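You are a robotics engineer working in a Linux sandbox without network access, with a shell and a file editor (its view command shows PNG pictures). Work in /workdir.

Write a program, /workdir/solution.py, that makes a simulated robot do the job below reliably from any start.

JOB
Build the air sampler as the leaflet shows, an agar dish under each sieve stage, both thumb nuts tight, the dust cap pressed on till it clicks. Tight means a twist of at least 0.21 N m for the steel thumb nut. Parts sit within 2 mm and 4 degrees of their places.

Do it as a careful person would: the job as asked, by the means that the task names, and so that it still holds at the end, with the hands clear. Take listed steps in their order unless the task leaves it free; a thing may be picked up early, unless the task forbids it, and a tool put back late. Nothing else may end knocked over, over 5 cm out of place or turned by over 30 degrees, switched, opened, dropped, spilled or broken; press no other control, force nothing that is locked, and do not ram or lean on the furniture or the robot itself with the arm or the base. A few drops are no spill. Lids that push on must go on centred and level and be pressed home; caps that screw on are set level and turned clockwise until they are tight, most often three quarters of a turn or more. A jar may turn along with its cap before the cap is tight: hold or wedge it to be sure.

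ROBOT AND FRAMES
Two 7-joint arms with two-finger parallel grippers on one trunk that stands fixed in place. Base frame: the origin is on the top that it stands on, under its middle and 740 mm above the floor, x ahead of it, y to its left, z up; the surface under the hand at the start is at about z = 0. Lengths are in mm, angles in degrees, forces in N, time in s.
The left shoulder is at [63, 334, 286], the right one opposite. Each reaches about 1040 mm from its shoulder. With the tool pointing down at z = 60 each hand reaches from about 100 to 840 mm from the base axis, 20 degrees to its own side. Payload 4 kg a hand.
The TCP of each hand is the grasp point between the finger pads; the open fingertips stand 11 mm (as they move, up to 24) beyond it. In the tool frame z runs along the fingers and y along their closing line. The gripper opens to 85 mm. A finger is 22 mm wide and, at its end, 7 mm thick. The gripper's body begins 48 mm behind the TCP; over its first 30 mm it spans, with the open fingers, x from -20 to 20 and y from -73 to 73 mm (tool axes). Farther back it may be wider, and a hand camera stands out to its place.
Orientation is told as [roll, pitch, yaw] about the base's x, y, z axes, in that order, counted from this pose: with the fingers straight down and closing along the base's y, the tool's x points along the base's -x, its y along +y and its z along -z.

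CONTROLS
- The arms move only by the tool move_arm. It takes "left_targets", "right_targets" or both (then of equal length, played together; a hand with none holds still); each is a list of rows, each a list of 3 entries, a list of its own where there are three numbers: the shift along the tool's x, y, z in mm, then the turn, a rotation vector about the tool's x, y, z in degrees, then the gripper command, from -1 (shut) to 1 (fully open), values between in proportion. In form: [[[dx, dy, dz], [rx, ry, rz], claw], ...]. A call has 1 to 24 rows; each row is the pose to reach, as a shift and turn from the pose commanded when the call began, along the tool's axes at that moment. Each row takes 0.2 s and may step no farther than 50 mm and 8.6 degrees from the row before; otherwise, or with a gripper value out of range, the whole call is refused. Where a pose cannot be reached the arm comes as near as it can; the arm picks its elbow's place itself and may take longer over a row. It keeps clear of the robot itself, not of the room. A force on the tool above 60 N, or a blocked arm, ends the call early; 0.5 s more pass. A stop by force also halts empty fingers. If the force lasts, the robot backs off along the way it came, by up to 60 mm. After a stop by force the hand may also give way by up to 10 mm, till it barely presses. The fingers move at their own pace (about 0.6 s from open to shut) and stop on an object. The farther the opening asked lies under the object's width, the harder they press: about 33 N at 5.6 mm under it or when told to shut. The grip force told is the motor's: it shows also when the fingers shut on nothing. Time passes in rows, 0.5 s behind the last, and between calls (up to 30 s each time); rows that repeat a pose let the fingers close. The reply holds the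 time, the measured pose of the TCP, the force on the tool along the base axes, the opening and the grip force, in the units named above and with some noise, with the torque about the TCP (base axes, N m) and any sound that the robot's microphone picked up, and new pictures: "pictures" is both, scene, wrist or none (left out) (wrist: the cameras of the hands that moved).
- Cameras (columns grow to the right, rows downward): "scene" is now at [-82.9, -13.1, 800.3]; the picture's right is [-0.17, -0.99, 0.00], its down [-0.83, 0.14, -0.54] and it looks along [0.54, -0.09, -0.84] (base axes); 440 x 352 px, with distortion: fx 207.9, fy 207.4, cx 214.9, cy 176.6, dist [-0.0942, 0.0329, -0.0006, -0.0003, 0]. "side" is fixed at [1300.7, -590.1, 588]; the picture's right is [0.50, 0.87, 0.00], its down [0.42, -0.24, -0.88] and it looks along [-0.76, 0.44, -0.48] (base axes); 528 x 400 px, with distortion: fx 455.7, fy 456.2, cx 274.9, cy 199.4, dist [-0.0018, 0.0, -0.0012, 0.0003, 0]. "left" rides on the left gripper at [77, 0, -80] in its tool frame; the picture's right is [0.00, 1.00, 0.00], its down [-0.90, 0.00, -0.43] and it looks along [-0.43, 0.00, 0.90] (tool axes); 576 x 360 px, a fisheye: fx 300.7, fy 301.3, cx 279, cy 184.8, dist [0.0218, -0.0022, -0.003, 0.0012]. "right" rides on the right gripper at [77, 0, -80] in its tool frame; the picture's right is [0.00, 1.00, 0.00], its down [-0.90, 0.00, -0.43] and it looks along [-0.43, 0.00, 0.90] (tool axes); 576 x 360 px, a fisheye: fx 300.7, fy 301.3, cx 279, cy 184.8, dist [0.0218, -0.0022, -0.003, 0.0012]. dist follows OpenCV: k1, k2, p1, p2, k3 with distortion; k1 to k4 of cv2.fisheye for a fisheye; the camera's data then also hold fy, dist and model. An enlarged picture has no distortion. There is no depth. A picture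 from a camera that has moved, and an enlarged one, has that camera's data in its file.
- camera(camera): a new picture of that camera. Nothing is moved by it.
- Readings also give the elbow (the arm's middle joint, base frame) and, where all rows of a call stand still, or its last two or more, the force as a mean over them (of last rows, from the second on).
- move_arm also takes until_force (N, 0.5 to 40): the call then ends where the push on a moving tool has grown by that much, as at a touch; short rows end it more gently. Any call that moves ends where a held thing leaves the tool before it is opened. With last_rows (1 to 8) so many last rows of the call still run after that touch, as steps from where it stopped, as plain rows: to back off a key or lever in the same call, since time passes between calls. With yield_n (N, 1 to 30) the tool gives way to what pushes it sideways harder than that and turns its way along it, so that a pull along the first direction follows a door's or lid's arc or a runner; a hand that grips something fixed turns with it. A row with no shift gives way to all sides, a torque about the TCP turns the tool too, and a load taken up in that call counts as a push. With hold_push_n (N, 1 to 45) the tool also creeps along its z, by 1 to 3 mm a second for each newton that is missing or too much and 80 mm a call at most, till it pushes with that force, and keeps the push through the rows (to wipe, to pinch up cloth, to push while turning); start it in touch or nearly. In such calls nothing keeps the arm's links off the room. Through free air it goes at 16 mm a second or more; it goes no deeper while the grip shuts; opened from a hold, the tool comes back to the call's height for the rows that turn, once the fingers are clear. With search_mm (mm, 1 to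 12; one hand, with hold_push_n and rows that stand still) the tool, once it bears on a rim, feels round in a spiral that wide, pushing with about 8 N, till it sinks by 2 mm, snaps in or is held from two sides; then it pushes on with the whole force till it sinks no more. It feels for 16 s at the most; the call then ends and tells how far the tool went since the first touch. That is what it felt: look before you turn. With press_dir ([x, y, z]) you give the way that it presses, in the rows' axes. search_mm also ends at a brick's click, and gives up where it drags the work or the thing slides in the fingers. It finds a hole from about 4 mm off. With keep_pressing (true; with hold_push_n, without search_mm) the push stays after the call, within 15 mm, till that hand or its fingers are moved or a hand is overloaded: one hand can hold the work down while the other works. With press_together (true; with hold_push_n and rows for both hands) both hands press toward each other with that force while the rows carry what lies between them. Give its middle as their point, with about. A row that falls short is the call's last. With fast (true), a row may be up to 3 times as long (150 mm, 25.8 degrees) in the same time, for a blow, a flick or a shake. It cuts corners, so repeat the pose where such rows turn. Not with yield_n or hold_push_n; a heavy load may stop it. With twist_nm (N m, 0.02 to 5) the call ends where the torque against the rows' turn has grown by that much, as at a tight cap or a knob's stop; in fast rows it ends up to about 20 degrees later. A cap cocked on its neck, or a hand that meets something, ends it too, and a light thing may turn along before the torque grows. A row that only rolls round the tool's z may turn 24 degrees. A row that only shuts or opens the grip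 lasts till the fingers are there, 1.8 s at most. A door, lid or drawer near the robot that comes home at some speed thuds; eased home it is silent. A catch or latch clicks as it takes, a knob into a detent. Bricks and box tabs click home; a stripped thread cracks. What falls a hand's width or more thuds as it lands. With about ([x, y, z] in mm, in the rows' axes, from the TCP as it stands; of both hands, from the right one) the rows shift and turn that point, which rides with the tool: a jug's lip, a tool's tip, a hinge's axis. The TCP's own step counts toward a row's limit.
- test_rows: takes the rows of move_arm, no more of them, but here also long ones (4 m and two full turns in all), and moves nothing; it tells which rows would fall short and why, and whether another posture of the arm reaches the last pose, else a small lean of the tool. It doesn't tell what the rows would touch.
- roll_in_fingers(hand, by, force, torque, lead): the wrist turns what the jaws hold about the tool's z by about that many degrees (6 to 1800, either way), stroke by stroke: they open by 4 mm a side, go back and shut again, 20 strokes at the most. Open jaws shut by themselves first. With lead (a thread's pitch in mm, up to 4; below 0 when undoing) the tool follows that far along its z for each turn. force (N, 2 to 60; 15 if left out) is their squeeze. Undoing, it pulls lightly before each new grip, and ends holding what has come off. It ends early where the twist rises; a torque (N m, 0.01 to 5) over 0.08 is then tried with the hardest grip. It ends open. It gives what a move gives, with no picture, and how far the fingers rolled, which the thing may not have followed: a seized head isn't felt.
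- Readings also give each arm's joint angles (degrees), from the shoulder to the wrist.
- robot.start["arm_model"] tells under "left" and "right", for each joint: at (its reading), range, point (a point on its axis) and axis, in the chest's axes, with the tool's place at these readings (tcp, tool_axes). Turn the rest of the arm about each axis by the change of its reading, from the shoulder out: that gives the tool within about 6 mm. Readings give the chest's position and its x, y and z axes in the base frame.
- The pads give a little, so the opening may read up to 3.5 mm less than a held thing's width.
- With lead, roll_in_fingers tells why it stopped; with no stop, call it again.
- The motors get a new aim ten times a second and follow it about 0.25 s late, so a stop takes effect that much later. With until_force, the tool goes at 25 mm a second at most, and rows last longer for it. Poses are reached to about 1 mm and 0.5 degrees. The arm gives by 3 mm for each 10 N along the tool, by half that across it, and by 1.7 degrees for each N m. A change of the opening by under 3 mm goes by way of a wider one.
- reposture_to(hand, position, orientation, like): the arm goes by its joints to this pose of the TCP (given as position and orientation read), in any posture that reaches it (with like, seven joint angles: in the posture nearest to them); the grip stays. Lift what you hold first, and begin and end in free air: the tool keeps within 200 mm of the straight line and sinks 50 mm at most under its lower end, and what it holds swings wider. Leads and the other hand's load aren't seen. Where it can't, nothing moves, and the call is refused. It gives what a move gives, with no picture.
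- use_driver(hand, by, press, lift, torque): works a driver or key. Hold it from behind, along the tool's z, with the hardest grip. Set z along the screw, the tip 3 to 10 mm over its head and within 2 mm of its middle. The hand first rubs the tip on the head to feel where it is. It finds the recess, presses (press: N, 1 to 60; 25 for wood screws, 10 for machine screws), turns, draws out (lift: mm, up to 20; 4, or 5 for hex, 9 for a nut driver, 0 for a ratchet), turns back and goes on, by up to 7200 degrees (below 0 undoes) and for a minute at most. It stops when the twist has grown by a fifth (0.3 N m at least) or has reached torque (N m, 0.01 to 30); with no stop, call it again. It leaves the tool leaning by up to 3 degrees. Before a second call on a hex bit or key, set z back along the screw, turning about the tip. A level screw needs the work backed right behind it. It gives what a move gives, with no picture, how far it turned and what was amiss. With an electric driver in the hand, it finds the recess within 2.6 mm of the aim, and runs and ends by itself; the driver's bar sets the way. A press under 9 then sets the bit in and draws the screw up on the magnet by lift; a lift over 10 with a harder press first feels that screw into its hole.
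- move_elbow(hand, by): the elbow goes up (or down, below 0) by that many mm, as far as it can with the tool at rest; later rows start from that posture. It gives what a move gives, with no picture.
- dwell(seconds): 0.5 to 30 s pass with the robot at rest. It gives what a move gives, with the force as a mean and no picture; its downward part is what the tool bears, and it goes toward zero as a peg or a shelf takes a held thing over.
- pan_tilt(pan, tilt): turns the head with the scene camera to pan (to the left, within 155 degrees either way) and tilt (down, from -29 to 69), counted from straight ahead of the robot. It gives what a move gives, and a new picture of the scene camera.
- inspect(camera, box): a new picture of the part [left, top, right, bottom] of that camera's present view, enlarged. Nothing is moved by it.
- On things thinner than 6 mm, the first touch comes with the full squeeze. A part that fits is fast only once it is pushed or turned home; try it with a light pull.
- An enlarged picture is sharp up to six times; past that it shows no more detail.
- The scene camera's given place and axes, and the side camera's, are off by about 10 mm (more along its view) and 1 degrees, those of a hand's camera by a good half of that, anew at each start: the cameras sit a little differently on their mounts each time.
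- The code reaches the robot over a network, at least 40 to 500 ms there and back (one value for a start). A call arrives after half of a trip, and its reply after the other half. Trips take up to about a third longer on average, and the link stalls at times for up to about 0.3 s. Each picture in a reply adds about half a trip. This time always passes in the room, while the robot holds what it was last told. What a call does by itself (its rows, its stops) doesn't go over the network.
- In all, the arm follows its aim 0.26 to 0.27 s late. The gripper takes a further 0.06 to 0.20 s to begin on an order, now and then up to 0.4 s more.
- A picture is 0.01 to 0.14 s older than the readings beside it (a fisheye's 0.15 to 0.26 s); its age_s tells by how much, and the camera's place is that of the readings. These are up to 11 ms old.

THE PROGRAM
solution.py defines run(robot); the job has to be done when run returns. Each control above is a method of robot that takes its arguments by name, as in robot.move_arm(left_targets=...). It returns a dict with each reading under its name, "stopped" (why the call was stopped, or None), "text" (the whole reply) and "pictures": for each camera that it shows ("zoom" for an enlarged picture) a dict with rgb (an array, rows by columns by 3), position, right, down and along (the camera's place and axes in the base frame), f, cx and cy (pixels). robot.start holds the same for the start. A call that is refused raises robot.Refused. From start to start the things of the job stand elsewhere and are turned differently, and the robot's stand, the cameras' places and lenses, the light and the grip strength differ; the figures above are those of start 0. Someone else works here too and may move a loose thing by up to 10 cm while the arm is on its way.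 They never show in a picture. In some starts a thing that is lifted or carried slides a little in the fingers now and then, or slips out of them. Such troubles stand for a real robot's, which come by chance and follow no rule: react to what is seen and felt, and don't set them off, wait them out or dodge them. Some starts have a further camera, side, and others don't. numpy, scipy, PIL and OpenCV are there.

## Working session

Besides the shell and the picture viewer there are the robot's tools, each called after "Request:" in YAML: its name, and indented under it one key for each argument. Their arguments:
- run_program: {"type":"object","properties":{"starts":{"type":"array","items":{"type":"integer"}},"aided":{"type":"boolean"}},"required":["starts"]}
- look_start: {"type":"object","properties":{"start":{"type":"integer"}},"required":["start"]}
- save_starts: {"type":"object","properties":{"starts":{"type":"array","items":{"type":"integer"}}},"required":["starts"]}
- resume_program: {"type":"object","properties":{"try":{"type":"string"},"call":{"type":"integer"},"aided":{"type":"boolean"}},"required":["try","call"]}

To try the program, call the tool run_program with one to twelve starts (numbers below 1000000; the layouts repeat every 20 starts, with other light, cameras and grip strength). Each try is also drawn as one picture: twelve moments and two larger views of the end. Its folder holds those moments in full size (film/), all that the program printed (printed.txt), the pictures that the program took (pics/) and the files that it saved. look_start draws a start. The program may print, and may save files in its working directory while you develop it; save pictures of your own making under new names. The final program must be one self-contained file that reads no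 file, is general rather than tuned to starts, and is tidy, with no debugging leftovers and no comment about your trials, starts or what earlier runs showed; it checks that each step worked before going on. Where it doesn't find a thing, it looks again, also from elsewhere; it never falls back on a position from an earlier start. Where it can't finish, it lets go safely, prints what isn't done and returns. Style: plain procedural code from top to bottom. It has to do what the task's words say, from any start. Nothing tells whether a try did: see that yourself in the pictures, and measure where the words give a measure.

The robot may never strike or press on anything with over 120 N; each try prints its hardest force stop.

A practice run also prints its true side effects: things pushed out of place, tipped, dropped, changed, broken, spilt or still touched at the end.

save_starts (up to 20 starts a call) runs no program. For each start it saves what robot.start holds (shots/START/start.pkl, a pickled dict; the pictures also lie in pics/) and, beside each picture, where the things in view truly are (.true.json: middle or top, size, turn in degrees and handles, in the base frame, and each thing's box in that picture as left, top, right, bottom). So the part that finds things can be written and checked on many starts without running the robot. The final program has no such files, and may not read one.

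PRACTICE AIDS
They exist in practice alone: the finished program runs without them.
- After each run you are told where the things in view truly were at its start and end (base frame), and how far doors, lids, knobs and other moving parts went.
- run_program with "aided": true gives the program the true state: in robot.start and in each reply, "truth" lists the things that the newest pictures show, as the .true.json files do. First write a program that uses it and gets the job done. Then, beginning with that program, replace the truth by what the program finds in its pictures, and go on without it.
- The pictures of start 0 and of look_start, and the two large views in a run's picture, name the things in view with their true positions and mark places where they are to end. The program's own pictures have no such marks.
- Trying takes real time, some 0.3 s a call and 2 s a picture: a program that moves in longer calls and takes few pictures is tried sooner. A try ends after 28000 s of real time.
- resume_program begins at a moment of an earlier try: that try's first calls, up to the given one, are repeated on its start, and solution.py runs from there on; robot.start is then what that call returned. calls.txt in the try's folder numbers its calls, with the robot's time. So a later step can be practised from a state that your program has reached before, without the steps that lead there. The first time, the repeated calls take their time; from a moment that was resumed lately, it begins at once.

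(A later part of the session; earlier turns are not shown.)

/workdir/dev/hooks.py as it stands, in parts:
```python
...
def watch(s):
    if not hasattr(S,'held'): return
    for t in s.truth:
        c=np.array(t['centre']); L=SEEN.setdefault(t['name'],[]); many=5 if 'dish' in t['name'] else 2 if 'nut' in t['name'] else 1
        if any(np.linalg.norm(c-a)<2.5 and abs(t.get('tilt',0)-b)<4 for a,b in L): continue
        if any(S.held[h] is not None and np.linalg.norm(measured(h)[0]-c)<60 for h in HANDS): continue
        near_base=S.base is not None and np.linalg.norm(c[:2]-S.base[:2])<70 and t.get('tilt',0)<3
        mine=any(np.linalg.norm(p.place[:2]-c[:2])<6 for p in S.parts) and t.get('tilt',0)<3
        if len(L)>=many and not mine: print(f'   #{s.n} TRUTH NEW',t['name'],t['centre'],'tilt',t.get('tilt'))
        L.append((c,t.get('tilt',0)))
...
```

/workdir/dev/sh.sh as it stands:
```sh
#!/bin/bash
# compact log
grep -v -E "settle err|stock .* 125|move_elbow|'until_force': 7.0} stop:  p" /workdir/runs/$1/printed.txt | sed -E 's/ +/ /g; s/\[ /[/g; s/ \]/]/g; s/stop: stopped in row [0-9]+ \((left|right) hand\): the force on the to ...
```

Request:
run_program:
  starts: [21,22,23,24,26,27,31,38]
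  aided: true

```text
start 21: the program ran to its end; ended at 1378 s after 607 calls; force stops 0; side effects: none; picture: runs/015_start21/film.png
truly, at the start (base frame, mm): agar dish middle [363.0, 75.0, 7.0], turned -43.0 degrees; blue sieve stage middle [320.0, -4.0, 13.0], turned -147.0 degrees; agar dish middle [267.0, 181.0, 7.0], turned 97.0 degrees; green sieve stage middle [56.0, 211.0, 13.0], turned 31.0 degrees; agar dish middle [225.0, 380.0, 7.0], turned 91.0 degrees; yellow sieve stage middle [237.0, -330.0, 13.0], turned -53.0 degrees; agar dish middle [208.0, 479.0, 7.0], turned 54.0 degrees; orange sieve stage middle [343.0, -232.0, 13.0], turned -94.0 degrees; agar dish middle [365.0, 401.0, 7.0], turned 85.0 degrees; red sieve stage middle [157.0, -238.0, 13.0], turned -29.0 degrees; inlet cone middle [299.0, 373.0, 28.0], turned -180.0 degrees; black yoke middle [127.0, -89.0, 5.0], turned 152.0 degrees; steel thumb nut middle [106.0, 96.0, 8.0], turned 73.0 degrees; steel thumb nut middle [284.0, 79.0, 8.0], turned -21.0 degrees; white dust cap middle [139.0, 206.0, 8.0], turned -135.0 degrees
truly, at the end (base frame, mm): agar dish middle [185.0, 50.0, 58.0], turned -43.0 degrees; blue sieve stage middle [185.0, 50.0, 43.0], turned -146.0 degrees; agar dish middle [185.0, 50.0, 37.0], turned 117.0 degrees; green sieve stage middle [185.0, 50.0, 64.0], turned 66.0 degrees; agar dish middle [185.0, 51.0, 79.0], turned -178.0 degrees; yellow sieve stage middle [185.0, 50.0, 85.0], turned -7.0 degrees; agar dish middle [350.0, -100.0, 7.0], turned -112.0 degrees; orange sieve stage middle [343.0, -232.0, 13.0], turned -94.0 degrees; agar dish middle [324.0, 1.0, 7.0], turned 5.0 degrees; red sieve stage middle [157.0, -238.0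, 13.0], turned -29.0 degrees; inlet cone middle [299.0, 373.0, 28.0], turned -180.0 degrees; black yoke middle [127.0, -89.0, 5.0], turned 152.0 degrees; steel thumb nut middle [106.0, 96.0, 8.0], turned 73.0 degrees; steel thumb nut middle [284.0, 79.0, 8.0], turned -21.0 degrees; white dust cap middle [139.0, 206.0, 8.0], turned -135.0 degrees
 #603 t1366.5 move_arm {'until_force': 3.0} stop: stopped in row 11 (left hand): the force on the tool changed by as much as  p [350.6, -100.6, 29.8] F [0.0, -0.2, 0.7] T [0.01, 0.02, 0.0] w 34.3 
the dish cannot be taken upright
Not done: fit the dish, fit the orange, fit the dish, fit the red, fit the cone, fit the yoke, fit the nut, fit the nut, tighten nut 1, tighten nut 2, tighten nut 1, fit the cap, press the cap till it clicks
#605 t1369 CHECKPOINT RECOVER
#607 t1378 END
cpu 315 rss 408

start 22: the program ran to its end; ended at 966 s after 361 calls; force stops 0; side effects: none; picture: runs/015_start22/film.png
truly, at the start (base frame, mm): agar dish middle [577.0, -356.0, 7.0], turned -169.0 degrees; blue sieve stage middle [297.0, -212.0, 13.0], turned -157.0 degrees; agar dish middle [991.0, -329.0, 7.0], turned 67.0 degrees; green sieve stage middle [450.0, -315.0, 13.0], turned 81.0 degrees; agar dish middle [524.0, -276.0, 7.0], turned 162.0 degrees; yellow sieve stage middle [176.0, -348.0, 13.0], turned 31.0 degrees; agar dish middle [663.0, -90.0, 7.0], turned -171.0 degrees; orange sieve stage middle [175.0, -112.0, 13.0], turned -167.0 degrees; agar dish middle [845.0, -359.0, 7.0], turned 159.0 degrees; red sieve stage middle [521.0, -108.0, 13.0], turned -118.0 degrees; inlet cone middle [695.0, -193.0, 28.0], turned -114.0 degrees; black yoke middle [866.0, 5.0, 5.0], turned -177.0 degrees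; steel thumb nut middle [790.0, -255.0, 8.0], turned -59.0 degrees; steel thumb nut middle [648.0, -354.0, 8.0], turned 134.0 degrees; white dust cap middle [699.0, -358.0, 8.0], turned 24.0 degrees; sampler leaflet middle [521.0, 155.0, 133.0], turned -14.0 degrees
truly, at the end (base frame, mm): agar dish middle [550.0, -185.0, 79.0], turned -129.0 degrees; blue sieve stage middle [550.0, -185.0, 43.0], turned -150.0 degrees; agar dish middle [550.0, -185.0, 121.0], turned -163.0 degrees; green sieve stage middle [550.0, -185.0, 64.0], turned 118.0 degrees; agar dish middle [550.0, -185.0, 37.0], turned -58.0 degrees; yellow sieve stage middle [550.0, -185.0, 85.0], turned 77.0 degrees; agar dish middle [551.0, -185.0, 58.0], turned -161.0 degrees; orange sieve stage middle [550.0, -185.0, 106.0], turned 74.0 degrees; agar dish middle [550.0, -185.0, 100.0], turned -160.0 degrees; red sieve stage middle [549.0, -185.0, 127.0], turned -152.0 degrees; inlet cone middle [550.0, -185.0, 163.0], turned -76.0 degrees; black yoke middle [550.0, -185.0, 171.0], turned -180.0 degrees; steel thumb nut middle [752.0, -265.0, 8.0], turned -66.0 degrees; steel thumb nut middle [615.0, -185.0, 190.0], turned 41.0 degrees; white dust cap middle [699.0, -358.0, 8.0], turned 24.0 degrees; sampler leaflet middle [521.0, 155.0, 133.0], turned -14.0 degrees
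#360 t950 CHECKPOINT RECOVER
the nut cannot be reached
#360 t950 CHECKPOINT RECOVER
the nut cannot be reached
#360 t950 CHECKPOINT RECOVER
the nut cannot be reached
#360 t950 CHECKPOINT RECOVER
the nut cannot be reached
#360 t950 CHECKPOINT RECOVER
the nut cannot be reached
#360 t950 CHECKPOINT RECOVER
the nut cannot be reached
Not done: fit the nut, tighten nut 1, tighten nut 2, tighten nut 1, fit the cap, press the cap till it clicks
#360 t950 CHECKPOINT RECOVER
#361 t966 END
cpu 178 rss 388

start 23: the program ran to its end; ended at 969 s after 412 calls; force stops 0; side effects: none; picture: runs/015_start23/film.png
truly, at the start (base frame, mm): agar dish middle [824.0, -187.0, 7.0], turned 24.0 degrees; blue sieve stage middle [200.0, -340.0, 13.0], turned 53.0 degrees; agar dish middle [677.0, -181.0, 7.0], turned 120.0 degrees; green sieve stage middle [162.0, -215.0, 13.0], turned 43.0 degrees; agar dish middle [744.0, -277.0, 7.0], turned -95.0 degrees; yellow sieve stage middle [307.0, -148.0, 13.0], turned -115.0 degrees; agar dish middle [493.0, -372.0, 7.0], turned 116.0 degrees; orange sieve stage middle [581.0, -336.0, 13.0], turned 141.0 degrees; agar dish middle [899.0, -217.0, 7.0], turned -63.0 degrees; red sieve stage middle [260.0, -19.0, 13.0], turned -57.0 degrees; inlet cone middle [418.0, -29.0, 28.0], turned -98.0 degrees; black yoke middle [885.0, -324.0, 5.0], turned -177.0 degrees; steel thumb nut middle [690.0, -323.0, 8.0], turned -36.0 degrees; steel thumb nut middle [438.0, -117.0, 8.0], turned 171.0 degrees; white dust cap middle [660.0, -56.0, 8.0], turned 77.0 degrees; sampler leaflet middle [471.0, 168.0, 133.0], turned 11.0 degrees
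truly, at the end (base frame, mm): agar dish middle [449.0, -185.0, 79.0], turned 53.0 degrees; blue sieve stage middle [450.0, -185.0, 43.0], turned -37.0 degrees; agar dish middle [449.0, -184.0, 58.0], turned 149.0 degrees; green sieve stage middle [450.0, -185.0, 64.0], turned 32.0 degrees; agar dish middle [450.0, -185.0, 121.0], turned -55.0 degrees; yellow sieve stage middle [450.0, -185.0, 85.0], turned 141.0 degrees; agar dish middle [449.0, -185.0, 37.0], turned 165.0 degrees; orange sieve stage middle [450.0, -185.0, 106.0], turned -178.0 degrees; agar dish middle [450.0, -186.0, 100.0], turned -33.0 degrees; red sieve stage middle [450.0, -185.0, 127.0], turned -57.0 degrees; inlet cone middle [450.0, -185.0, 163.0], turned -98.0 degrees; black yoke middle [449.0, -186.0, 171.0], turned -180.0 degrees; steel thumb nut middle [385.0, -185.0, 190.0], turned -129.0 degrees; steel thumb nut middle [515.0, -185.0, 190.0], turned 162.0 degrees; white dust cap middle [660.0, -56.0, 8.0], turned 77.0 degrees; sampler leaflet middle [471.0, 168.0, 133.0], turned 11.0 degrees
: _run(Spy(robot))
         ~~~~^^^^^^^^^^^^
  File "solution.py", line 1568, in run
    persist(*work[0][1:])
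    ~~~~~~~^^^^^^^^^^^^^^
  File "solution.py", line 1512, in persist
    return step(*arguments)
  File "solution.py", line 1458, in screw_home
    pose = grasp_poses(nut, [bearing(nut.place - SHOULDER[hand])], 0)[0]
                                     ~~~~~~~~~~^~~~~~~~~~~~~~~~
ValueError: operands could not be broadcast together with shapes (6,) (3,) 
#412 t969 END
cpu 177 rss 365

start 24: the program ran to its end; ended at 1075 s after 394 calls; force stops 0; side effects: none; picture: runs/015_start24/film.png
truly, at the start (base frame, mm): agar dish middle [419.0, -261.0, 7.0], turned -68.0 degrees; blue sieve stage middle [258.0, -186.0, 13.0], turned -102.0 degrees; agar dish middle [738.0, -103.0, 7.0], turned 138.0 degrees; green sieve stage middle [130.0, -177.0, 13.0], turned -76.0 degrees; agar dish middle [869.0, -300.0, 7.0], turned -40.0 degrees; yellow sieve stage middle [365.0, -168.0, 13.0], turned 162.0 degrees; agar dish middle [429.0, -360.0, 7.0], turned -71.0 degrees; orange sieve stage middle [338.0, -310.0, 13.0], turned 148.0 degrees; agar dish middle [836.0, -145.0, 7.0], turned 148.0 degrees; red sieve stage middle [175.0, -89.0, 13.0], turned -103.0 degrees; inlet cone middle [906.0, -142.0, 28.0], turned -87.0 degrees; black yoke middle [711.0, -266.0, 5.0], turned -97.0 degrees; steel thumb nut middle [595.0, -350.0, 8.0], turned 9.0 degrees; steel thumb nut middle [792.0, -32.0, 8.0], turned 151.0 degrees; white dust cap middle [694.0, 89.0, 8.0], turned -172.0 degrees; sampler leaflet middle [403.0, 157.0, 133.0], turned 12.0 degrees
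truly, at the end (base frame, mm): agar dish middle [550.0, -185.0, 37.0], turned -28.0 degrees; blue sieve stage middle [550.0, -185.0, 43.0], turned 160.0 degrees; agar dish middle [551.0, -185.0, 58.0], turned 155.0 degrees; green sieve stage middle [550.0, -185.0, 64.0], turned -94.0 degrees; agar dish middle [550.0, -185.0, 121.0], turned 2.0 degrees; yellow sieve stage middle [549.0, -185.0, 85.0], turned 172.0 degrees; agar dish middle [550.0, -185.0, 79.0], turned -31.0 degrees; orange sieve stage middle [550.0, -185.0, 106.0], turned -172.0 degrees; agar dish middle [550.0, -185.0, 100.0], turned 179.0 degrees; red sieve stage middle [550.0, -185.0, 127.0], turned -123.0 degrees; inlet cone middle [550.0, -185.0, 163.0], turned -60.0 degrees; black yoke middle [549.0, -185.0, 171.0], turned -180.0 degrees; steel thumb nut middle [615.0, -185.0, 190.0], turned -81.0 degrees; steel thumb nut middle [485.0, -185.0, 190.0], turned 45.0 degrees; white dust cap middle [694.0, 89.0, 8.0], turned -172.0 degrees; sampler leaflet middle [403.0, 157.0, 133.0], turned 12.0 degrees
 _run(Spy(robot))
         ~~~~^^^^^^^^^^^^
  File "solution.py", line 1568, in run
    persist(*work[0][1:])
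    ~~~~~~~^^^^^^^^^^^^^^
  File "solution.py", line 1512, in persist
    return step(*arguments)
  File "solution.py", line 1458, in screw_home
    pose = grasp_poses(nut, [bearing(nut.place - SHOULDER[hand])], 0)[0]
                                     ~~~~~~~~~~^~~~~~~~~~~~~~~~
ValueError: operands could not be broadcast together with shapes (6,) (3,) 
#394 t1075 END
cpu 174 rss 362

start 26: the program ran to its end; ended at 810 s after 348 calls; force stops 0; side effects: none; picture: runs/015_start26/film.png
truly, at the start (base frame, mm): agar dish middle [836.0, -241.0, 7.0], turned 124.0 degrees; blue sieve stage middle [418.0, -281.0, 13.0], turned -85.0 degrees; agar dish middle [651.0, -235.0, 7.0], turned -101.0 degrees; green sieve stage middle [419.0, -41.0, 13.0], turned 110.0 degrees; agar dish middle [495.0, -340.0, 7.0], turned 108.0 degrees; yellow sieve stage middle [143.0, -173.0, 13.0], turned -75.0 degrees; agar dish middle [414.0, -380.0, 7.0], turned 1.0 degrees; orange sieve stage middle [300.0, -360.0, 13.0], turned -80.0 degrees; agar dish middle [812.0, -83.0, 7.0], turned -108.0 degrees; red sieve stage middle [302.0, -164.0, 13.0], turned -71.0 degrees; inlet cone middle [594.0, -25.0, 28.0], turned -112.0 degrees; black yoke middle [722.0, -4.0, 5.0], turned -116.0 degrees; steel thumb nut middle [714.0, -364.0, 8.0], turned -131.0 degrees; steel thumb nut middle [554.0, -274.0, 8.0], turned -57.0 degrees; white dust cap middle [556.0, -106.0, 8.0], turned -99.0 degrees; sampler leaflet middle [422.0, 207.0, 133.0], turned -15.0 degrees
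truly, at the end (base frame, mm): agar dish middle [450.0, -185.0, 121.0], turned 152.0 degrees; blue sieve stage middle [450.0, -185.0, 43.0], turned 55.0 degrees; agar dish middle [450.0, -186.0, 79.0], turned -71.0 degrees; green sieve stage middle [450.0, -186.0, 64.0], turned 110.0 degrees; agar dish middle [450.0, -185.0, 37.0], turned 149.0 degrees; yellow sieve stage middle [450.0, -185.0, 85.0], turned -99.0 degrees; agar dish middle [450.0, -185.0, 58.0], turned 51.0 degrees; orange sieve stage middle [450.0, -185.0, 106.0], turned 74.0 degrees; agar dish middle [451.0, -185.0, 100.0], turned -90.0 degrees; red sieve stage middle [450.0, -185.0, 127.0], turned 169.0 degrees; inlet cone middle [450.0, -185.0, 163.0], turned -101.0 degrees; black yoke middle [451.0, -185.0, 171.0], turned 180.0 degrees; steel thumb nut middle [385.0, -185.0, 190.0], turned 141.0 degrees; steel thumb nut middle [515.0, -185.0, 190.0], turned -108.0 degrees; white dust cap middle [556.0, -106.0, 8.0], turned -99.0 degrees; sampler leaflet middle [422.0, 207.0, 133.0], turned -15.0 degrees
: _run(Spy(robot))
         ~~~~^^^^^^^^^^^^
  File "solution.py", line 1568, in run
    persist(*work[0][1:])
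    ~~~~~~~^^^^^^^^^^^^^^
  File "solution.py", line 1512, in persist
    return step(*arguments)
  File "solution.py", line 1458, in screw_home
    pose = grasp_poses(nut, [bearing(nut.place - SHOULDER[hand])], 0)[0]
                                     ~~~~~~~~~~^~~~~~~~~~~~~~~~
ValueError: operands could not be broadcast together with shapes (6,) (3,) 
#348 t810 END
cpu 142 rss 361

start 27: the program ran to its end; ended at 1387 s after 598 calls; force stops 0; side effects: none; picture: runs/015_start27/film.png
truly, at the start (base frame, mm): agar dish middle [384.0, -64.0, 7.0], turned 138.0 degrees; blue sieve stage middle [247.0, -342.0, 13.0], turned -104.0 degrees; agar dish middle [316.0, -39.0, 7.0], turned -110.0 degrees; green sieve stage middle [355.0, -294.0, 13.0], turned -34.0 degrees; agar dish middle [267.0, 249.0, 7.0], turned 67.0 degrees; yellow sieve stage middle [258.0, -114.0, 13.0], turned 105.0 degrees; agar dish middle [260.0, 142.0, 7.0], turned 151.0 degrees; orange sieve stage middle [84.0, -136.0, 13.0], turned -3.0 degrees; agar dish middle [144.0, 518.0, 7.0], turned -166.0 degrees; red sieve stage middle [158.0, -232.0, 13.0], turned -5.0 degrees; inlet cone middle [365.0, 414.0, 28.0], turned -163.0 degrees; black yoke middle [59.0, 151.0, 5.0], turned -142.0 degrees; steel thumb nut middle [280.0, 438.0, 8.0], turned 153.0 degrees; steel thumb nut middle [172.0, 266.0, 8.0], turned 128.0 degrees; white dust cap middle [367.0, 149.0, 8.0], turned -128.0 degrees
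truly, at the end (base frame, mm): agar dish middle [375.0, -50.0, 7.0], turned 138.0 degrees; blue sieve stage middle [185.0, 50.0, 43.0], turned 125.0 degrees; agar dish middle [185.0, 50.0, 58.0], turned -80.0 degrees; green sieve stage middle [185.0, 50.0, 64.0], turned 6.0 degrees; agar dish middle [186.0, 50.0, 79.0], turned 47.0 degrees; yellow sieve stage middle [186.0, 50.0, 85.0], turned 105.0 degrees; agar dish middle [185.0, 50.0, 37.0], turned 180.0 degrees; orange sieve stage middle [84.0, -136.0, 13.0], turned -3.0 degrees; agar dish middle [324.0, 25.0, 7.0], turned -31.0 degrees; red sieve stage middle [158.0, -232.0, 13.0], turned -5.0 degrees; inlet cone middle [365.0, 414.0, 28.0], turned -163.0 degrees; black yoke middle [59.0, 151.0, 5.0], turned -142.0 degrees; steel thumb nut middle [280.0, 438.0, 8.0], turned 153.0 degrees; steel thumb nut middle [172.0, 266.0, 8.0], turned 128.0 degrees; white dust cap middle [367.0, 149.0, 8.0], turned -128.0 degrees
594 t1375.4 move_arm {'until_force': 3.0} stop: stopped in row 11 (left hand): the force on the tool changed by as much as  p [376.1, -51.1, 29.1] F [-0.1, 0.7, 0.5] T [-0.03, -0.01, 0.02] w 34.6 
the dish cannot be taken upright
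Not done: fit the dish, fit the orange, fit the dish, fit the red, fit the cone, fit the yoke, fit the nut, fit the nut, tighten nut 1, tighten nut 2, tighten nut 1, fit the cap, press the cap till it clicks
#596 t1378 CHECKPOINT RECOVER
#598 t1387 END
cpu 308 rss 389

start 31: the program ran to its end; ended at 902 s after 329 calls; force stops 0; side effects: none; picture: runs/015_start31/film.png
truly, at the start (base frame, mm): agar dish middle [771.0, -352.0, 7.0], turned -47.0 degrees; blue sieve stage middle [401.0, -324.0, 13.0], turned 132.0 degrees; agar dish middle [507.0, -306.0, 7.0], turned -20.0 degrees; green sieve stage middle [229.0, -256.0, 13.0], turned -7.0 degrees; agar dish middle [670.0, -183.0, 7.0], turned 24.0 degrees; yellow sieve stage middle [314.0, -156.0, 13.0], turned -5.0 degrees; agar dish middle [585.0, -86.0, 7.0], turned 153.0 degrees; orange sieve stage middle [496.0, -73.0, 13.0], turned -83.0 degrees; agar dish middle [986.0, -217.0, 7.0], turned 131.0 degrees; red sieve stage middle [318.0, -336.0, 13.0], turned 97.0 degrees; inlet cone middle [709.0, -270.0, 28.0], turned 138.0 degrees; black yoke middle [831.0, -93.0, 5.0], turned 95.0 degrees; steel thumb nut middle [568.0, -16.0, 8.0], turned -9.0 degrees; steel thumb nut middle [640.0, -371.0, 8.0], turned -156.0 degrees; white dust cap middle [650.0, -123.0, 8.0], turned 31.0 degrees; sampler leaflet middle [422.0, 162.0, 133.0], turned -3.0 degrees
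truly, at the end (base frame, mm): agar dish middle [501.0, -185.0, 100.0], turned -7.0 degrees; blue sieve stage middle [500.0, -185.0, 43.0], turned 169.0 degrees; agar dish middle [500.0, -185.0, 37.0], turned 20.0 degrees; green sieve stage middle [500.0, -185.0, 64.0], turned 14.0 degrees; agar dish middle [500.0, -185.0, 79.0], turned 104.0 degrees; yellow sieve stage middle [500.0, -185.0, 85.0], turned 6.0 degrees; agar dish middle [500.0, -185.0, 58.0], turned 133.0 degrees; orange sieve stage middle [500.0, -185.0, 106.0], turned -112.0 degrees; agar dish middle [501.0, -185.0, 121.0], turned -107.0 degrees; red sieve stage middle [500.0, -185.0, 127.0], turned 137.0 degrees; inlet cone middle [500.0, -185.0, 163.0], turned 169.0 degrees; black yoke middle [501.0, -185.0, 171.0], turned 0.0 degrees; steel thumb nut middle [565.0, -185.0, 190.0], turned -140.0 degrees; steel thumb nut middle [435.0, -185.0, 190.0], turned 107.0 degrees; white dust cap middle [650.0, -123.0, 8.0], turned 31.0 degrees; sampler leaflet middle [422.0, 162.0, 133.0], turned -3.0 degrees
: _run(Spy(robot))
         ~~~~^^^^^^^^^^^^
  File "solution.py", line 1568, in run
    persist(*work[0][1:])
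    ~~~~~~~^^^^^^^^^^^^^^
  File "solution.py", line 1512, in persist
    return step(*arguments)
  File "solution.py", line 1458, in screw_home
    pose = grasp_poses(nut, [bearing(nut.place - SHOULDER[hand])], 0)[0]
                                     ~~~~~~~~~~^~~~~~~~~~~~~~~~
ValueError: operands could not be broadcast together with shapes (6,) (3,) 
#329 t902 END
cpu 153 rss 361

start 38: the program ran to its end; ended at 1907 s after 527 calls; force stops 0; side effects: none; picture: runs/015_start38/film.png
truly, at the start (base frame, mm): agar dish middle [392.0, -40.0, 7.0], turned 143.0 degrees; blue sieve stage middle [362.0, -338.0, 13.0], turned -25.0 degrees; agar dish middle [358.0, 360.0, 7.0], turned -73.0 degrees; green sieve stage middle [78.0, -151.0, 13.0], turned 51.0 degrees; agar dish middle [308.0, 211.0, 7.0], turned 169.0 degrees; yellow sieve stage middle [233.0, -279.0, 13.0], turned -112.0 degrees; agar dish middle [323.0, 72.0, 7.0], turned -31.0 degrees; orange sieve stage middle [242.0, 87.0, 13.0], turned 158.0 degrees; agar dish middle [170.0, 390.0, 7.0], turned 112.0 degrees; red sieve stage middle [353.0, -234.0, 13.0], turned 20.0 degrees; inlet cone middle [271.0, -93.0, 28.0], turned 58.0 degrees; black yoke middle [126.0, 135.0, 5.0], turned 114.0 degrees; steel thumb nut middle [119.0, -4.0, 8.0], turned 1.0 degrees; steel thumb nut middle [5.0, 192.0, 8.0], turned 50.0 degrees; white dust cap middle [365.0, 160.0, 8.0], turned -115.0 degrees
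truly, at the end (base frame, mm): agar dish middle [185.0, -50.0, 58.0], turned 143.0 degrees; blue sieve stage middle [185.0, -50.0, 43.0], turned -9.0 degrees; agar dish middle [186.0, -50.0, 121.0], turned -100.0 degrees; green sieve stage middle [185.0, -50.0, 64.0], turned 151.0 degrees; agar dish middle [185.0, -50.0, 79.0], turned 149.0 degrees; yellow sieve stage middle [185.0, -50.0, 85.0], turned -92.0 degrees; agar dish middle [185.0, -50.0, 37.0], turned -51.0 degrees; orange sieve stage middle [185.0, -51.0, 106.0], turned 58.0 degrees; agar dish middle [185.0, -51.0, 100.0], turned 30.0 degrees; red sieve stage middle [353.0, -234.0, 13.0], turned 20.0 degrees; inlet cone middle [271.0, -93.0, 28.0], turned 58.0 degrees; black yoke middle [126.0, 135.0, 5.0], turned 114.0 degrees; steel thumb nut middle [119.0, -4.0, 8.0], turned 1.0 degrees; steel thumb nut middle [5.0, 192.0, 8.0], turned 50.0 degrees; white dust cap middle [365.0, 160.0, 8.0], turned -115.0 degrees
'dish']
#525 t1866 stock left [-120.  -70.] 290 16 missing []
the dish cannot be reached
#525 t1866 CHECKPOINT RECOVER
the dish cannot be reached
#525 t1866 CHECKPOINT RECOVER
the dish cannot be reached
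#525 t1866 CHECKPOINT RECOVER
the dish cannot be reached
Not done: fit the dish, fit the red, fit the cone, fit the yoke, fit the nut, fit the nut, tighten nut 1, tighten nut 2, tighten nut 1, fit the cap, press the cap till it clicks
#525 t1866 CHECKPOINT RECOVER
#527 t1907 END
cpu 664 rss 464
```

```bash
cd /workdir; tail -30 /tmp/mem.log | awk 'NR%3==0' | tr '\n' ';'; echo; cat > dev/ev.sh <<'E'
#!/bin/bash
# only the unusual events of runs
for d in "$@"; do echo "== $(basename $d)"; grep -v -E "settle err|stock |move_elbow|APPROACH|picked|CHECKPOINT|calib|leaflet \[|base \[|locate [a-z]+ True|lowered True|load \[|^ +#[0-9]+ t[0-9.]+ (move_arm \{'(until_force|hold_push_n': 4)|roll_in)|thread True|pressed True True|top nut" $d/printed.txt | sed -E 's/ +/ /g; s/\[ /[/g; s/ \]/]/g' | cut -c1-${W:-170} | uniq -c | sed -E 's/^ +1 //' | head -${N:-14}; done
E
chmod +x dev/ev.sh; dev/ev.sh runs/015_*
```

```text
22:44:25 2009 17 1.43;22:50:25 2031 17 0.73;22:56:26 2105 17 1.01;23:02:26 2149 17 0.98;23:08:26 1332 10 0.78;23:14:26 1128 7 0.44;23:20:26 662 3 0.25;23:26:26 656 3 0.23;23:32:26 679 3 0.18;23:38:26 369 1 0.44;
== 015_start21
 #85 TRUTH NEW agar dish [185.0, 49.0, 53.0] tilt 0
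 #138 TRUTH NEW green sieve stage [25.0, 149.0, 29.0] tilt 0
 #166 TRUTH NEW agar dish [324.0, 0.0, 24.0] tilt 0
 #196 TRUTH NEW yellow sieve stage [350.0, -26.0, 29.0] tilt 0
 #225 TRUTH NEW agar dish [326.0, 1.0, 21.0] tilt 0
      2 the dish cannot be taken upright
 #323 TRUTH NEW agar dish [472.0, 149.0, 36.0] tilt 1
 #324 TRUTH NEW agar dish [348.0, -100.0, 21.0] tilt 0
      6 the dish cannot be taken upright
Not done: fit the dish, fit the orange, fit the dish, fit the red, fit the cone, fit the yoke, fit the nut, fit the nut, tighten nut 1, tighten nut 2, tighten nut 1, fit 
#607 t1378 END
cpu 315 rss 408 
== 015_start22
 #48 TRUTH NEW agar dish [549.0, -185.0, 110.0] tilt 1
 #49 TRUTH NEW agar dish [550.0, -183.0, 53.0] tilt 1
 #133 TRUTH NEW yellow sieve stage [475.0, -350.0, 29.0] tilt 0
 #162 TRUTH NEW agar dish [501.0, -325.0, 23.0] tilt 0
 #190 TRUTH NEW orange sieve stage [300.0, 24.0, 29.0] tilt 0
the cone has slipped out of the fingers
 #273 TRUTH NEW inlet cone [689.0, -262.0, 28.0] tilt 0
 #274 TRUTH NEW inlet cone [688.0, -275.0, 28.0] tilt 0
#274 t728 locate cone False [694.53 -192.46 0. 0.] sup 0.0 true- [-6.53 -82.54 0. 0.]
      2 the cone is not where it was
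 #303 TRUTH NEW black yoke [350.0, -52.0, 38.0] tilt 0
 #335 TRUTH NEW steel thumb nut [614.0, -183.0, 204.0] tilt 0
 #356 TRUTH NEW steel thumb nut [752.0, -265.0, 8.0] tilt 0
 #356 t938.7 move_arm {} stop: stopped in row 8 (right hand): the held thing left the tool; the commanded p [572.4, -311.2, 56.5] F [-0.1, -0.2, -0.4] T [-0.05, -0.01, -0
== 015_start23
 #47 TRUTH NEW agar dish [450.0, -185.0, 54.0] tilt 0
 #64 TRUTH NEW blue sieve stage [285.0, -340.0, 13.0] tilt 0
 #64 t172.3 move_arm {} stop: stopped in row 8 (right hand): the held thing left the tool; the commanded p [438.8, -348.5, 57.0] F [0.5, 0.3, -0.2] T [0.01, -0.01, 0.01] 
the blue has slipped out of the fingers
 #77 TRUTH NEW blue sieve stage [473.0, -349.0, 28.0] tilt 0
 #126 TRUTH NEW green sieve stage [448.0, -324.0, 29.0] tilt 0
 #157 TRUTH NEW agar dish [475.0, -327.0, 22.0] tilt 0
 #187 t455.5 move_arm {} stop: stopped in row 5 (right hand): the held thing left the tool; the commanded p [306.4, -146.3, 54.7] F [0.7, 0.0, -0.4] T [-0.01, -0.01, 0.01
the yellow has slipped out of the fingers
 #218 TRUTH NEW agar dish [476.0, -322.0, 20.0] tilt 1
 #315 TRUTH NEW black yoke [501.0, -350.0, 20.0] tilt 0
 #336 t808.8 move_arm {'hold_push_n': 9.0, 'search_mm': 4.0} stop: p [452.8, -185.4, 186.8] F [-10.1, 3.1, 8.3] T [0.03, 0.22, -0.13] w 33.9 {'the right tool went since t
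the right hand fell short of its goal
 #354 t845.4 move_arm {'hold_push_n': 9.0, 'search_mm': 4.0} stop: stopped in row 4 (right hand): it sank and bears again, or is held from two p [449.5, -185.7, 190.3] F 
== 015_start24
 #53 TRUTH NEW agar dish [552.0, -188.0, 54.0] tilt 1
 #72 TRUTH NEW blue sieve stage [374.0, -50.0, 29.0] tilt 0
 #103 TRUTH NEW agar dish [401.0, -76.0, 23.0] tilt 1
 #135 TRUTH NEW green sieve stage [376.0, -50.0, 30.0] tilt 0
 #198 TRUTH NEW agar dish [500.0, -328.0, 23.0] tilt 0
 #248 TRUTH NEW agar dish [501.0, -325.0, 21.0] tilt 1
 #296 TRUTH NEW inlet cone [499.0, -322.0, 42.0] tilt 0
 #332 t921.9 move_arm {'hold_push_n': 9.0, 'search_mm': 4.0} stop: stopped in row 4 (right hand): it sank and bears again, or is held from two p [548.4, -186.0, 193.4] F 
#332 t922 lowered False off [-0.94 -0.83 2.09] seat [550.34 -185.85 165.]
 #351 TRUTH NEW steel thumb nut [616.0, -183.0, 204.0] tilt 1
 #373 TRUTH NEW steel thumb nut [400.0, -75.0, 26.0] tilt 0
 #385 TRUTH NEW steel thumb nut [483.0, -187.0, 202.0] tilt 1
Traceback (most recent call last):
 File "solution.py", line 1658, in run
== 015_start26
 #46 TRUTH NEW agar dish [451.0, -186.0, 53.0] tilt 0
 #127 TRUTH NEW yellow sieve stage [300.0, 26.0, 30.0] tilt 0
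 #160 TRUTH NEW agar dish [501.0, -349.0, 23.0] tilt 0
 #191 TRUTH NEW orange sieve stage [474.0, -376.0, 30.0] tilt 0
 #285 TRUTH NEW black yoke [276.0, 2.0, 22.0] tilt 0
 #317 TRUTH NEW steel thumb nut [553.0, -272.0, 204.0] tilt 1
 #318 TRUTH NEW steel thumb nut [513.0, -182.0, 204.0] tilt 1
 #338 TRUTH NEW steel thumb nut [383.0, -186.0, 221.0] tilt 1
Traceback (most recent call last):
 File "solution.py", line 1658, in run
 try: _run(Spy(robot))
 ~~~~^^^^^^^^^^^^
 File "solution.py", line 1568, in run
 persist(*work[0][1:])
== 015_start27
 #91 TRUTH NEW agar dish [186.0, 50.0, 54.0] tilt 0
 #111 TRUTH NEW blue sieve stage [389.0, -233.0, 96.0] tilt 1
 #112 TRUTH NEW blue sieve stage [350.0, -174.0, 29.0] tilt 0
 #212 TRUTH NEW agar dish [507.0, 292.0, 37.0] tilt 0
 #213 TRUTH NEW agar dish [323.0, 26.0, 23.0] tilt 0
      8 the dish cannot be taken upright
Not done: fit the dish, fit the orange, fit the dish, fit the red, fit the cone, fit the yoke, fit the nut, fit the nut, tighten nut 1, tighten nut 2, tighten nut 1, fit 
#598 t1387 END
cpu 308 rss 389 
== 015_start31
 #51 TRUTH NEW agar dish [500.0, -184.0, 53.0] tilt 0
 #97 TRUTH NEW green sieve stage [376.0, -50.0, 29.0] tilt 0
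 #158 TRUTH NEW agar dish [502.0, -325.0, 23.0] tilt 0
the dish needs another grasp
 #207 TRUTH NEW agar dish [501.0, -322.0, 20.0] tilt 0
 #269 TRUTH NEW black yoke [451.0, -350.0, 21.0] tilt 1
 #300 TRUTH NEW steel thumb nut [565.0, -185.0, 204.0] tilt 1
 #317 TRUTH NEW steel thumb nut [421.0, -196.0, 203.0] tilt 0
Traceback (most recent call last):
 File "solution.py", line 1658, in run
 try: _run(Spy(robot))
 ~~~~^^^^^^^^^^^^
 File "solution.py", line 1568, in run
 persist(*work[0][1:])
== 015_start38
 #77 TRUTH NEW agar dish [184.0, -49.0, 54.0] tilt 1
 #92 TRUTH NEW blue sieve stage [350.0, 50.0, 29.0] tilt 0
 #189 TRUTH NEW agar dish [375.0, 49.0, 22.0] tilt 0
 #237 t675.9 move_arm {} stop: stopped in row 18 (left hand): the held thing left the tool; the commanded p [185.4, -50.6, 160.6] F [-0.3, 0.6, -0.9] T [-0.01, -0.02, 0.0
the dish has slipped out of the fingers
      2 the left hand fell short of its goal
no dish is to be seen
      2 the left hand fell short of its goal
no dish is to be seen
      2 the left hand fell short of its goal
no dish is to be seen
      4 the dish cannot be reached
Not done: fit the dish, fit the red, fit the cone, fit the yoke, fit the nut, fit the nut, tighten nut 1, tighten nut 2, tighten nut 1, fit the cap, press the cap till it
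#527 t1907 END
```

```bash
cd /workdir; sed -i 's/if len(L)>=many and not mine:/rest=abs(c[2]-t["size"][2]\/2)<1.6 or t.get("tilt",0)>5\n        if len(L)>=many and not mine and rest:/' dev/hooks.py; sed -i 's/"settle err|stock |/"TRUTH NEW.*[0-9][0-9]\\.0\\] tilt [01]$|settle err|stock |/' dev/ev.sh; dev/sh.sh 015_start22 170 | grep -v CHECK | awk '/APPROACH cone/{f=1} f' | grep -v "^ #.*uf" | head -48
```

```text
#261 t693 APPROACH cone right [695. -193. 57. 30. 0.] open 32 skew 0 merit 39.9
#264 t699 locate cone True [694.69 -193.03 0. 0.] sup 0.69 true- [0.31 0.03 0. 0.]
the cone has slipped out of the fingers
#270 t713 stock right [695. -193.] 150 15 missing []
#271 t721 APPROACH cone right [695. -192. 57. 30. 0.] open 32 skew 0 merit 39.5
 #273 TRUTH NEW inlet cone [689.0, -262.0, 28.0] tilt 0
 #274 TRUTH NEW inlet cone [688.0, -275.0, 28.0] tilt 0
#274 t728 locate cone False [694.53 -192.46 0. 0.] sup 0.0 true- [-6.53 -82.54 0. 0.]
the cone is not where it was
#275 t731 APPROACH cone right [695. -192. 57. 30. 0.] open 32 skew 0 merit 39.5
the cone is not where it was
#277 t738 APPROACH cone right [687. -274. 57. 10. 0.] open 32 skew 0 merit 40.7
#280 t744 locate cone True [687.2 -274.71 0. 0.] sup 0.67 true- [0.8 -0.29 0. 0.]
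#284 t753 picked [-0.59 0. 57.7] w 16.0 f 15.3
#286 t758 load [-0.32 -0.48 57.7] up [-0.2 -0.2] sup 0.53 true- [0.87 -0.21 -0.4 0.]
#291 t778 lowered True off [0.76 0.31 -0.1] seat [548.91 -184.82 135.]
#294 t782 locate cone True [549.08 -184.39 135. 30.] sup 0.6 true- [0.92 -0.61 0. 0.]
#295 t787 APPROACH yoke right [862. 6. 27. 3. 32.] open 50 skew 0 merit 29.1
#298 t792 locate yoke True [864.97 5.63 0. 2.95] sup 0.58 true- [1.03 -0.63 0. 0.05]
#302 t800 picked [-11.91 0. 25.81] w 34.0 f 16.1
 #303 TRUTH NEW black yoke [350.0, -52.0, 38.0] tilt 0
#309 t820 APPROACH yoke right [350. -51. 25. -46. 0.] open 50 skew 0 merit 35.6
#312 t826 locate yoke True [349.7 -51.41 0. 134.25] sup 0.66 true- [0.3 -0.59 0. -0.25]
#316 t835 picked [-0.04 0. 24.6] w 34.0 f 18.6
#318 t840 load [0.15 -0.59 25.59] up [0.3 -0.1] sup 0.71 true- [0.96 -0.28 1.29 0.04]
#323 t860 lowered True off [0.03 0.13 -0.09] seat [549.21 -184.6 165.]
#326 t864 locate yoke True [548.85 -184.8 165. -179.97] sup 0.6 true- [1.15 -0.2 1. -0.03]
#327 t868 APPROACH nut right [648. -353. 27. 0. 0.] open 44 skew 0 merit 40.9
#330 t874 locate nut True [647.54 -353.54 0. 0.] sup 0.7 true- [0.46 -0.46 0.5 0.]
#334 t882 picked [0.24 0. 27.] w 27.2 f 13.8
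 #335 TRUTH NEW steel thumb nut [614.0, -183.0, 204.0] tilt 0
#337 t889 load [1.55 -0.5 27.] up [-0. -0.2] sup 0.6 true- [0.62 -0.14 -0.2 0.]
 #342 t905.1 {'hold_push_n': 4.0, 'twist_nm': 0.15} stop: p [614.4, -185.4, 210.1] F [-3.7, 0.7, 3.8] T [0.0, 0.11, 0.03] w 27.2 
 #343 t908.8 {'hold_push_n': 4.0, 'twist_nm': 0.15} stop: p [615.0, -185.0, 209.6] F [-4.2, 0.8, 3.9] T [0.01, 0.03, -0.03] w 27.2 
#345 t912 thread True off [1. -1.62 7.5]
#348 t921 APPROACH nut right [789. -254. 28. 10. 8.] open 44 skew 0 merit 40.7
#351 t927 locate nut True [788.84 -254.66 0. 0.] sup 0.61 true- [1.16 -0.34 0.5 0.]
#355 t936 picked [-4.74 0. 28.01] w 28.1 f 13.8
 #356 TRUTH NEW steel thumb nut [752.0, -265.0, 8.0] tilt 0
 #356 t938.7 {} stop: stopped in row 8 (right hand): the held thing left the tool; the commanded p [572.4, -311.2, 56.5] F [-0.1, -0.2, -0.4] T [-0.05, -0.01, -0.02] w 20
the nut has slipped out of the fingers
#358 t942 stock right [572. -311.] 150 14 missing ['nut']
#360 t950 stock right [572. -311.] 290 15 missing []
the nut cannot be reached
the nut cannot be reached
the nut cannot be reached
the nut cannot be reached
the nut cannot be reached
```

```bash
cd /workdir; dev/sh.sh 015_start21 130 | grep -E "APPROACH|base|leaflet|calib2|cannot" | head -32; dev/sh.sh 015_start27 130 | grep -E "APPROACH|base|leaflet|calib2|cannot" | head -24
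```

```text
#4 t17 leaflet [-120. -24. 82.5]
#7 t24 base [182.38 47.69 0. 89.4]
#28 t89 calib2 right 9 [-0.04 -6.09 4.18 -0.11 0.09 -0.6 -0.11] [184.77 48.98 -0.02 90.04]
#28 t89 leaflet [-120. -24. 82.5]
#77 t267 APPROACH dish right [266. 181. 30. 10. 0.] open 51 skew 0 merit 37.5
#95 t307 APPROACH blue right [318. -5. 24. 60. 0.] open 70 skew 0 merit 40.5
#114 t352 APPROACH dish right [362. 74. 30. 50. 0.] open 51 skew 0 merit 40.8
#130 t388 APPROACH green right [56. 211. 26. 310. -8.] open 70 skew 0 merit 15.5
#142 t417 APPROACH green right [25. 151. 24. 90. 0.] open 70 skew 0 merit 24.3
#158 t461 APPROACH dish right [225. 380. 31. 300. -8.] open 51 skew 0 merit 20.0
#171 t489 APPROACH dish right [324. -0. 30. 50. 0.] open 51 skew 0 merit 40.9
#188 t526 APPROACH yellow right [236. -331. 27. 0. -16.] open 70 skew 0 merit 41.0
#200 t552 APPROACH yellow right [351. -25. 24. 50. 0.] open 70 skew 0 merit 40.8
#217 t590 APPROACH dish left [364. 401. 30. 10. 0.] open 51 skew 0 merit 40.8
#229 t616 APPROACH dish left [325. 0. 30. 310. 0.] open 51 skew 0 merit 40.9
#241 t639 APPROACH dish left [324. 1. 30. 310. 0.] open 51 skew 0 merit 40.9
#253 t661 APPROACH dish left [325. 1. 30. 310. 0.] open 51 skew 0 merit 40.9
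the dish cannot be taken upright
#265 t684 APPROACH dish left [326. -0. 30. 310. 0.] open 51 skew 0 merit 40.9
#277 t709 APPROACH dish left [325. -1. 30. 310. 0.] open 51 skew 0 merit 40.9
#289 t733 APPROACH dish left [325. -0. 30. 310. 0.] open 51 skew 0 merit 40.9
#301 t757 APPROACH dish left [325. -0. 30. 310. 0.] open 51 skew 0 merit 40.9
the dish cannot be taken upright
#315 t789 APPROACH dish left [208. 478. 32. 170. 16.] open 51 skew 0 merit 32.6
#329 t821 APPROACH dish left [349. -100. 30. 300. 0.] open 51 skew 0 merit 40.8
#341 t845 APPROACH dish left [350. -100. 30. 300. 0.] open 51 skew 0 merit 40.8
#353 t868 APPROACH dish left [350. -101. 30. 300. 0.] open 51 skew 0 merit 40.8
the dish cannot be taken upright
#365 t891 APPROACH dish left [350. -100. 30. 300. 0.] open 51 skew 0 merit 40.8
#377 t915 APPROACH dish left [350. -100. 30. 300. 0.] open 51 skew 0 merit 40.8
#389 t939 APPROACH dish left [350. -100. 30. 300. 0.] open 51 skew 0 merit 40.8
#401 t963 APPROACH dish left [350. -100. 30. 300. 0.] open 51 skew 0 merit 40.8
#4 t17 leaflet [-84. -18. 92.5]
#11 t39 base [194.75 45.18 0. 90.]
#34 t110 calib2 right 7 [-2.42 -2.47 -10.45 0.12 -0.68 -0.26 -0.2] [185.03 49.16 -0.02 90.05]
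#34 t110 leaflet [-84. -18. 92.5]
#83 t294 APPROACH dish right [261. 141. 30. 20. 0.] open 51 skew 0 merit 31.4
#102 t338 APPROACH blue right [248. -342. 27. 220. 16.] open 70 skew 0 merit 32.0
#116 t372 APPROACH blue right [350. -176. 24. 20. 0.] open 70 skew 0 merit 40.5
#133 t410 APPROACH dish right [315. -39. 30. 20. 0.] open 51 skew 0 merit 39.3
#149 t443 APPROACH green right [355. -294. 24. 10. 0.] open 70 skew 0 merit 40.8
#164 t480 APPROACH dish right [267. 249. 30. 70. 0.] open 51 skew 0 merit 41.0
#183 t525 APPROACH yellow right [258. -115. 24. 50. 0.] open 70 skew 0 merit 40.8
#201 t566 APPROACH dish left [144. 517. 32. 190. 16.] open 51 skew 0 merit 32.6
#219 t612 APPROACH dish left [324. 25. 30. 310. 0.] open 51 skew 0 merit 40.9
#231 t636 APPROACH dish left [324. 25. 30. 310. 0.] open 51 skew 0 merit 40.9
#243 t660 APPROACH dish left [326. 25. 30. 310. 0.] open 51 skew 0 merit 40.9
the dish cannot be taken upright
#255 t685 APPROACH dish left [384. -64. 30. 310. 0.] open 51 skew 0 merit 41.0
#268 t713 APPROACH dish left [376. -50. 30. 310. 0.] open 51 skew 0 merit 41.0
#280 t738 APPROACH dish left [375. -50. 30. 310. 0.] open 51 skew 0 merit 41.0
#292 t762 APPROACH dish left [376. -50. 30. 310. 0.] open 51 skew 0 merit 41.0
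the dish cannot be taken upright
#304 t787 APPROACH dish left [325. 24. 30. 310. 0.] open 51 skew 0 merit 40.9
#318 t818 APPROACH dish left [325. 25. 30. 310. 0.] open 51 skew 0 merit 40.9
#330 t842 APPROACH dish left [326. 25. 30. 310. 0.] open 51 skew 0 merit 40.9
```

```bash
cd /workdir; dev/sh.sh 015_start23 200 | grep -v CHECK | awk '/APPROACH yoke/{f++} f>1' | head -32; dev/sh.sh 015_start24 200 | grep -v CHECK | awk '/APPROACH yoke/{f++} f>0' | head -22
```

```text
#319 t752 APPROACH yoke right [500. -349. 25. -2. 0.] open 50 skew 0 merit 41.0
#322 t756 locate yoke True [500.03 -348.1 0. 177.59] sup 0.68 true- [-0.03 -0.9 0. -0.59]
#327 t767 picked [0.05 0. 24.5] w 33.9 f 14.5
#329 t770 load [-0.07 -0.64 25.24] up [0. -0.2] sup 0.67 true- [0.42 -0.7 1.04 -0.16]
 #335 t791.6 {'uf': 9.0} STOP [449.2, -184.7, 193.6] F [-0.2, 0.5, -0.6] T [0.01, -0.08, -0.04] w 33.9 
 #336 t808.8 {'hold_push_n': 9.0, 'search_mm': 4.0} stop: p [452.8, -185.4, 186.8] F [-10.1, 3.1, 8.3] T [0.03, 0.22, -0.13] w 33.9 {'the right tool went since the first touch': [2.9, -0.8, -6.9]}
#338 t811 lowered True off [2.21 -1.56 -3.22] seat [449.6 -183.84 165.]
the right hand fell short of its goal
#341 t816 APPROACH yoke right [452. -185. 190. 0. 0.] open 50 skew 0 merit 18.8
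#343 t817 locate yoke True [450.22 -185.13 165. -179.9] sup 0.6 true- [0.78 -0.87 1. -0.1]
#347 t824 picked [-0.38 0. 25.5] w 34.0 f 13.3
#349 t826 load [-0.71 -0.86 24.95] up [-0. 0.3] sup 0.69 true- [0.72 -1.17 0.35 -0.18]
 #353 t840.8 {'uf': 9.0} STOP [450.5, -184.4, 196.5] F [0.3, -0.7, 0.3] T [-0.05, 0.01, -0.07] w 34.0 
 #354 t845.4 {'hold_push_n': 9.0, 'search_mm': 4.0} stop: stopped in row 4 (right hand): it sank and bears again, or is held from two p [449.5, -185.7, 190.3] F [0.3, 0.1, 0.0] T [-0.03, -0.07, -0.01]
#354 t845 lowered True off [-0.9 -0.96 0.36] seat [449.6 -183.84 165.]
#357 t848 locate yoke True [448.5 -184.78 165. -179.63] sup 0.61 true- [0.5 -1.22 1. -0.37]
#359 t858 APPROACH nut right [437. -112. 29. 280. 32.] open 44 skew 0 merit 12.2
#362 t863 locate nut True [437.38 -116.32 0. 0.] sup 0.71 true- [0.62 -0.68 0.5 0.]
#366 t870 picked [-10.76 0. 25.82] w 27.6 f 13.6
 #367 TRUTH NEW steel thumb nut [399.0, -48.0, 22.0] tilt 1
 #370 t881.1 {'uf': 3.0} STOP [395.3, -51.9, 27.6] F [0.7, 0.3, 0.3] T [0.03, 0.0, 0.0] w 27.6 
#373 t887 APPROACH nut right [399. -49. 27. 40. 0.] open 44 skew 0 merit 41.0
#376 t893 locate nut True [399.76 -47.43 0. 0.] sup 0.66 true- [0.24 -0.57 0.5 0.]
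#380 t900 picked [-0.87 0. 26.8] w 27.4 f 13.8
 #381 TRUTH NEW steel thumb nut [513.0, -185.0, 205.0] tilt 1
#382 t904 load [-0.15 0.29 26.8] up [-0.2 -0.] sup 0.54 true- [-0.16 -0.93 -0.2 0.]
 #386 t914.8 {'uf': 4.0} STOP [514.4, -184.4, 210.5] F [-0.3, 0.1, 0.9] T [-0.01, 0.01, -0.01] w 27.4 
 #387 t918.2 {'hold_push_n': 4.0, 'twist_nm': 0.15} stop: p [516.0, -185.1, 209.7] F [0.7, 0.5, 3.0] T [-0.02, -0.02, 0.02] w 27.4 
 #388 t921.6 {'hold_push_n': 4.0, 'twist_nm': 0.15} stop: p [514.9, -186.2, 209.2] F [-1.4, -1.7, 3.9] T [0.0, 0.05, 0.01] w 27.4 
 #391 t925.4 {'uf': 4.0} STOP [514.9, -186.2, 209.2] F [0.0, -1.6, -1.4] T [-0.02, 0.08, 0.03] w 27.4 
#391 t925 thread True off [0.12 -1.76 7.4]
#394 t933 APPROACH nut right [690. -322. 27. 0. 0.] open 44 skew 0 merit 41.0
#316 t873 APPROACH yoke right [712. -266. 25. 83. 0.] open 50 skew 0 merit 36.3
#319 t878 locate yoke True [712.07 -266.89 0. 83.17] sup 0.64 true- [-1.07 0.89 0. -0.17]
#323 t887 picked [-0.09 0. 25.3] w 34.0 f 16.0
#325 t892 load [0.64 0.91 26.31] up [0.1 0.1] sup 0.67 true- [-0.24 1.36 0.41 -0.24]
 #331 t913.0 {'uf': 9.0} STOP [550.5, -184.9, 218.1] F [-0.7, 0.6, -1.2] T [-0.01, -0.01, 0.01] w 34.0 
 #332 t921.9 {'hold_push_n': 9.0, 'search_mm': 4.0} stop: stopped in row 4 (right hand): it sank and bears again, or is held from two p [548.4, -186.0, 193.4] F [-0.2, 0.1, 1.7] T [-0.08, -0.13, -0.01
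#332 t922 lowered False off [-0.94 -0.83 2.09] seat [550.34 -185.85 165.]
#335 t926 load [0.99 1.16 27.24] up [0.1 0.1] sup 0.64 true- [-0.09 0.66 0.24 -0.04]
 #339 t943.4 {'uf': 9.0} STOP [548.5, -185.0, 193.2] F [1.0, -0.7, 0.7] T [-0.02, -0.05, -0.02] w 34.0 
#339 t943 lowered True off [-0.81 -0.26 0.96] seat [550.34 -185.85 165.]
#342 t947 locate yoke True [549.51 -185.61 165. 0.06] sup 0.66 true- [-0.51 0.61 1. -0.06]
#343 t951 APPROACH nut right [595. -351. 27. 0. 0.] open 44 skew 0 merit 40.9
#346 t957 locate nut True [595.47 -351.11 0. 0.] sup 0.69 true- [-0.47 1.11 0.5 0.]
#350 t965 picked [0.42 0. 27.] w 27.9 f 16.1
 #351 TRUTH NEW steel thumb nut [616.0, -183.0, 204.0] tilt 1
#353 t972 load [-0.54 0.69 27.] up [0.1 -0.] sup 0.62 true- [-0.59 0.19 0.1 0.]
 #356 t980.3 {'uf': 4.0} STOP [614.6, -185.0, 211.8] F [0.3, 1.2, 0.2] T [0.01, -0.05, 0.0] w 27.0 
 #357 t984.0 {'hold_push_n': 4.0, 'twist_nm': 0.15} stop: p [615.1, -184.9, 211.3] F [-2.0, -0.3, 3.4] T [-0.02, 0.06, 0.0] w 27.0 
 #358 t987.6 {'hold_push_n': 4.0, 'twist_nm': 0.15} stop: p [615.0, -185.2, 210.7] F [-0.2, 0.8, 4.3] T [-0.04, 0.08, 0.05] w 27.0 
 #360 t991.6 {'uf': 4.0} STOP [615.0, -185.2, 210.7] F [-1.0, -1.4, -2.5] T [0.0, 0.01, -0.01] w 27.0 
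#360 t992 thread True off [-1.04 1.11 8.7]
#363 t1001 APPROACH nut right [791. -33. 29. 20. 16.] open 44 skew 0 merit 40.9
```

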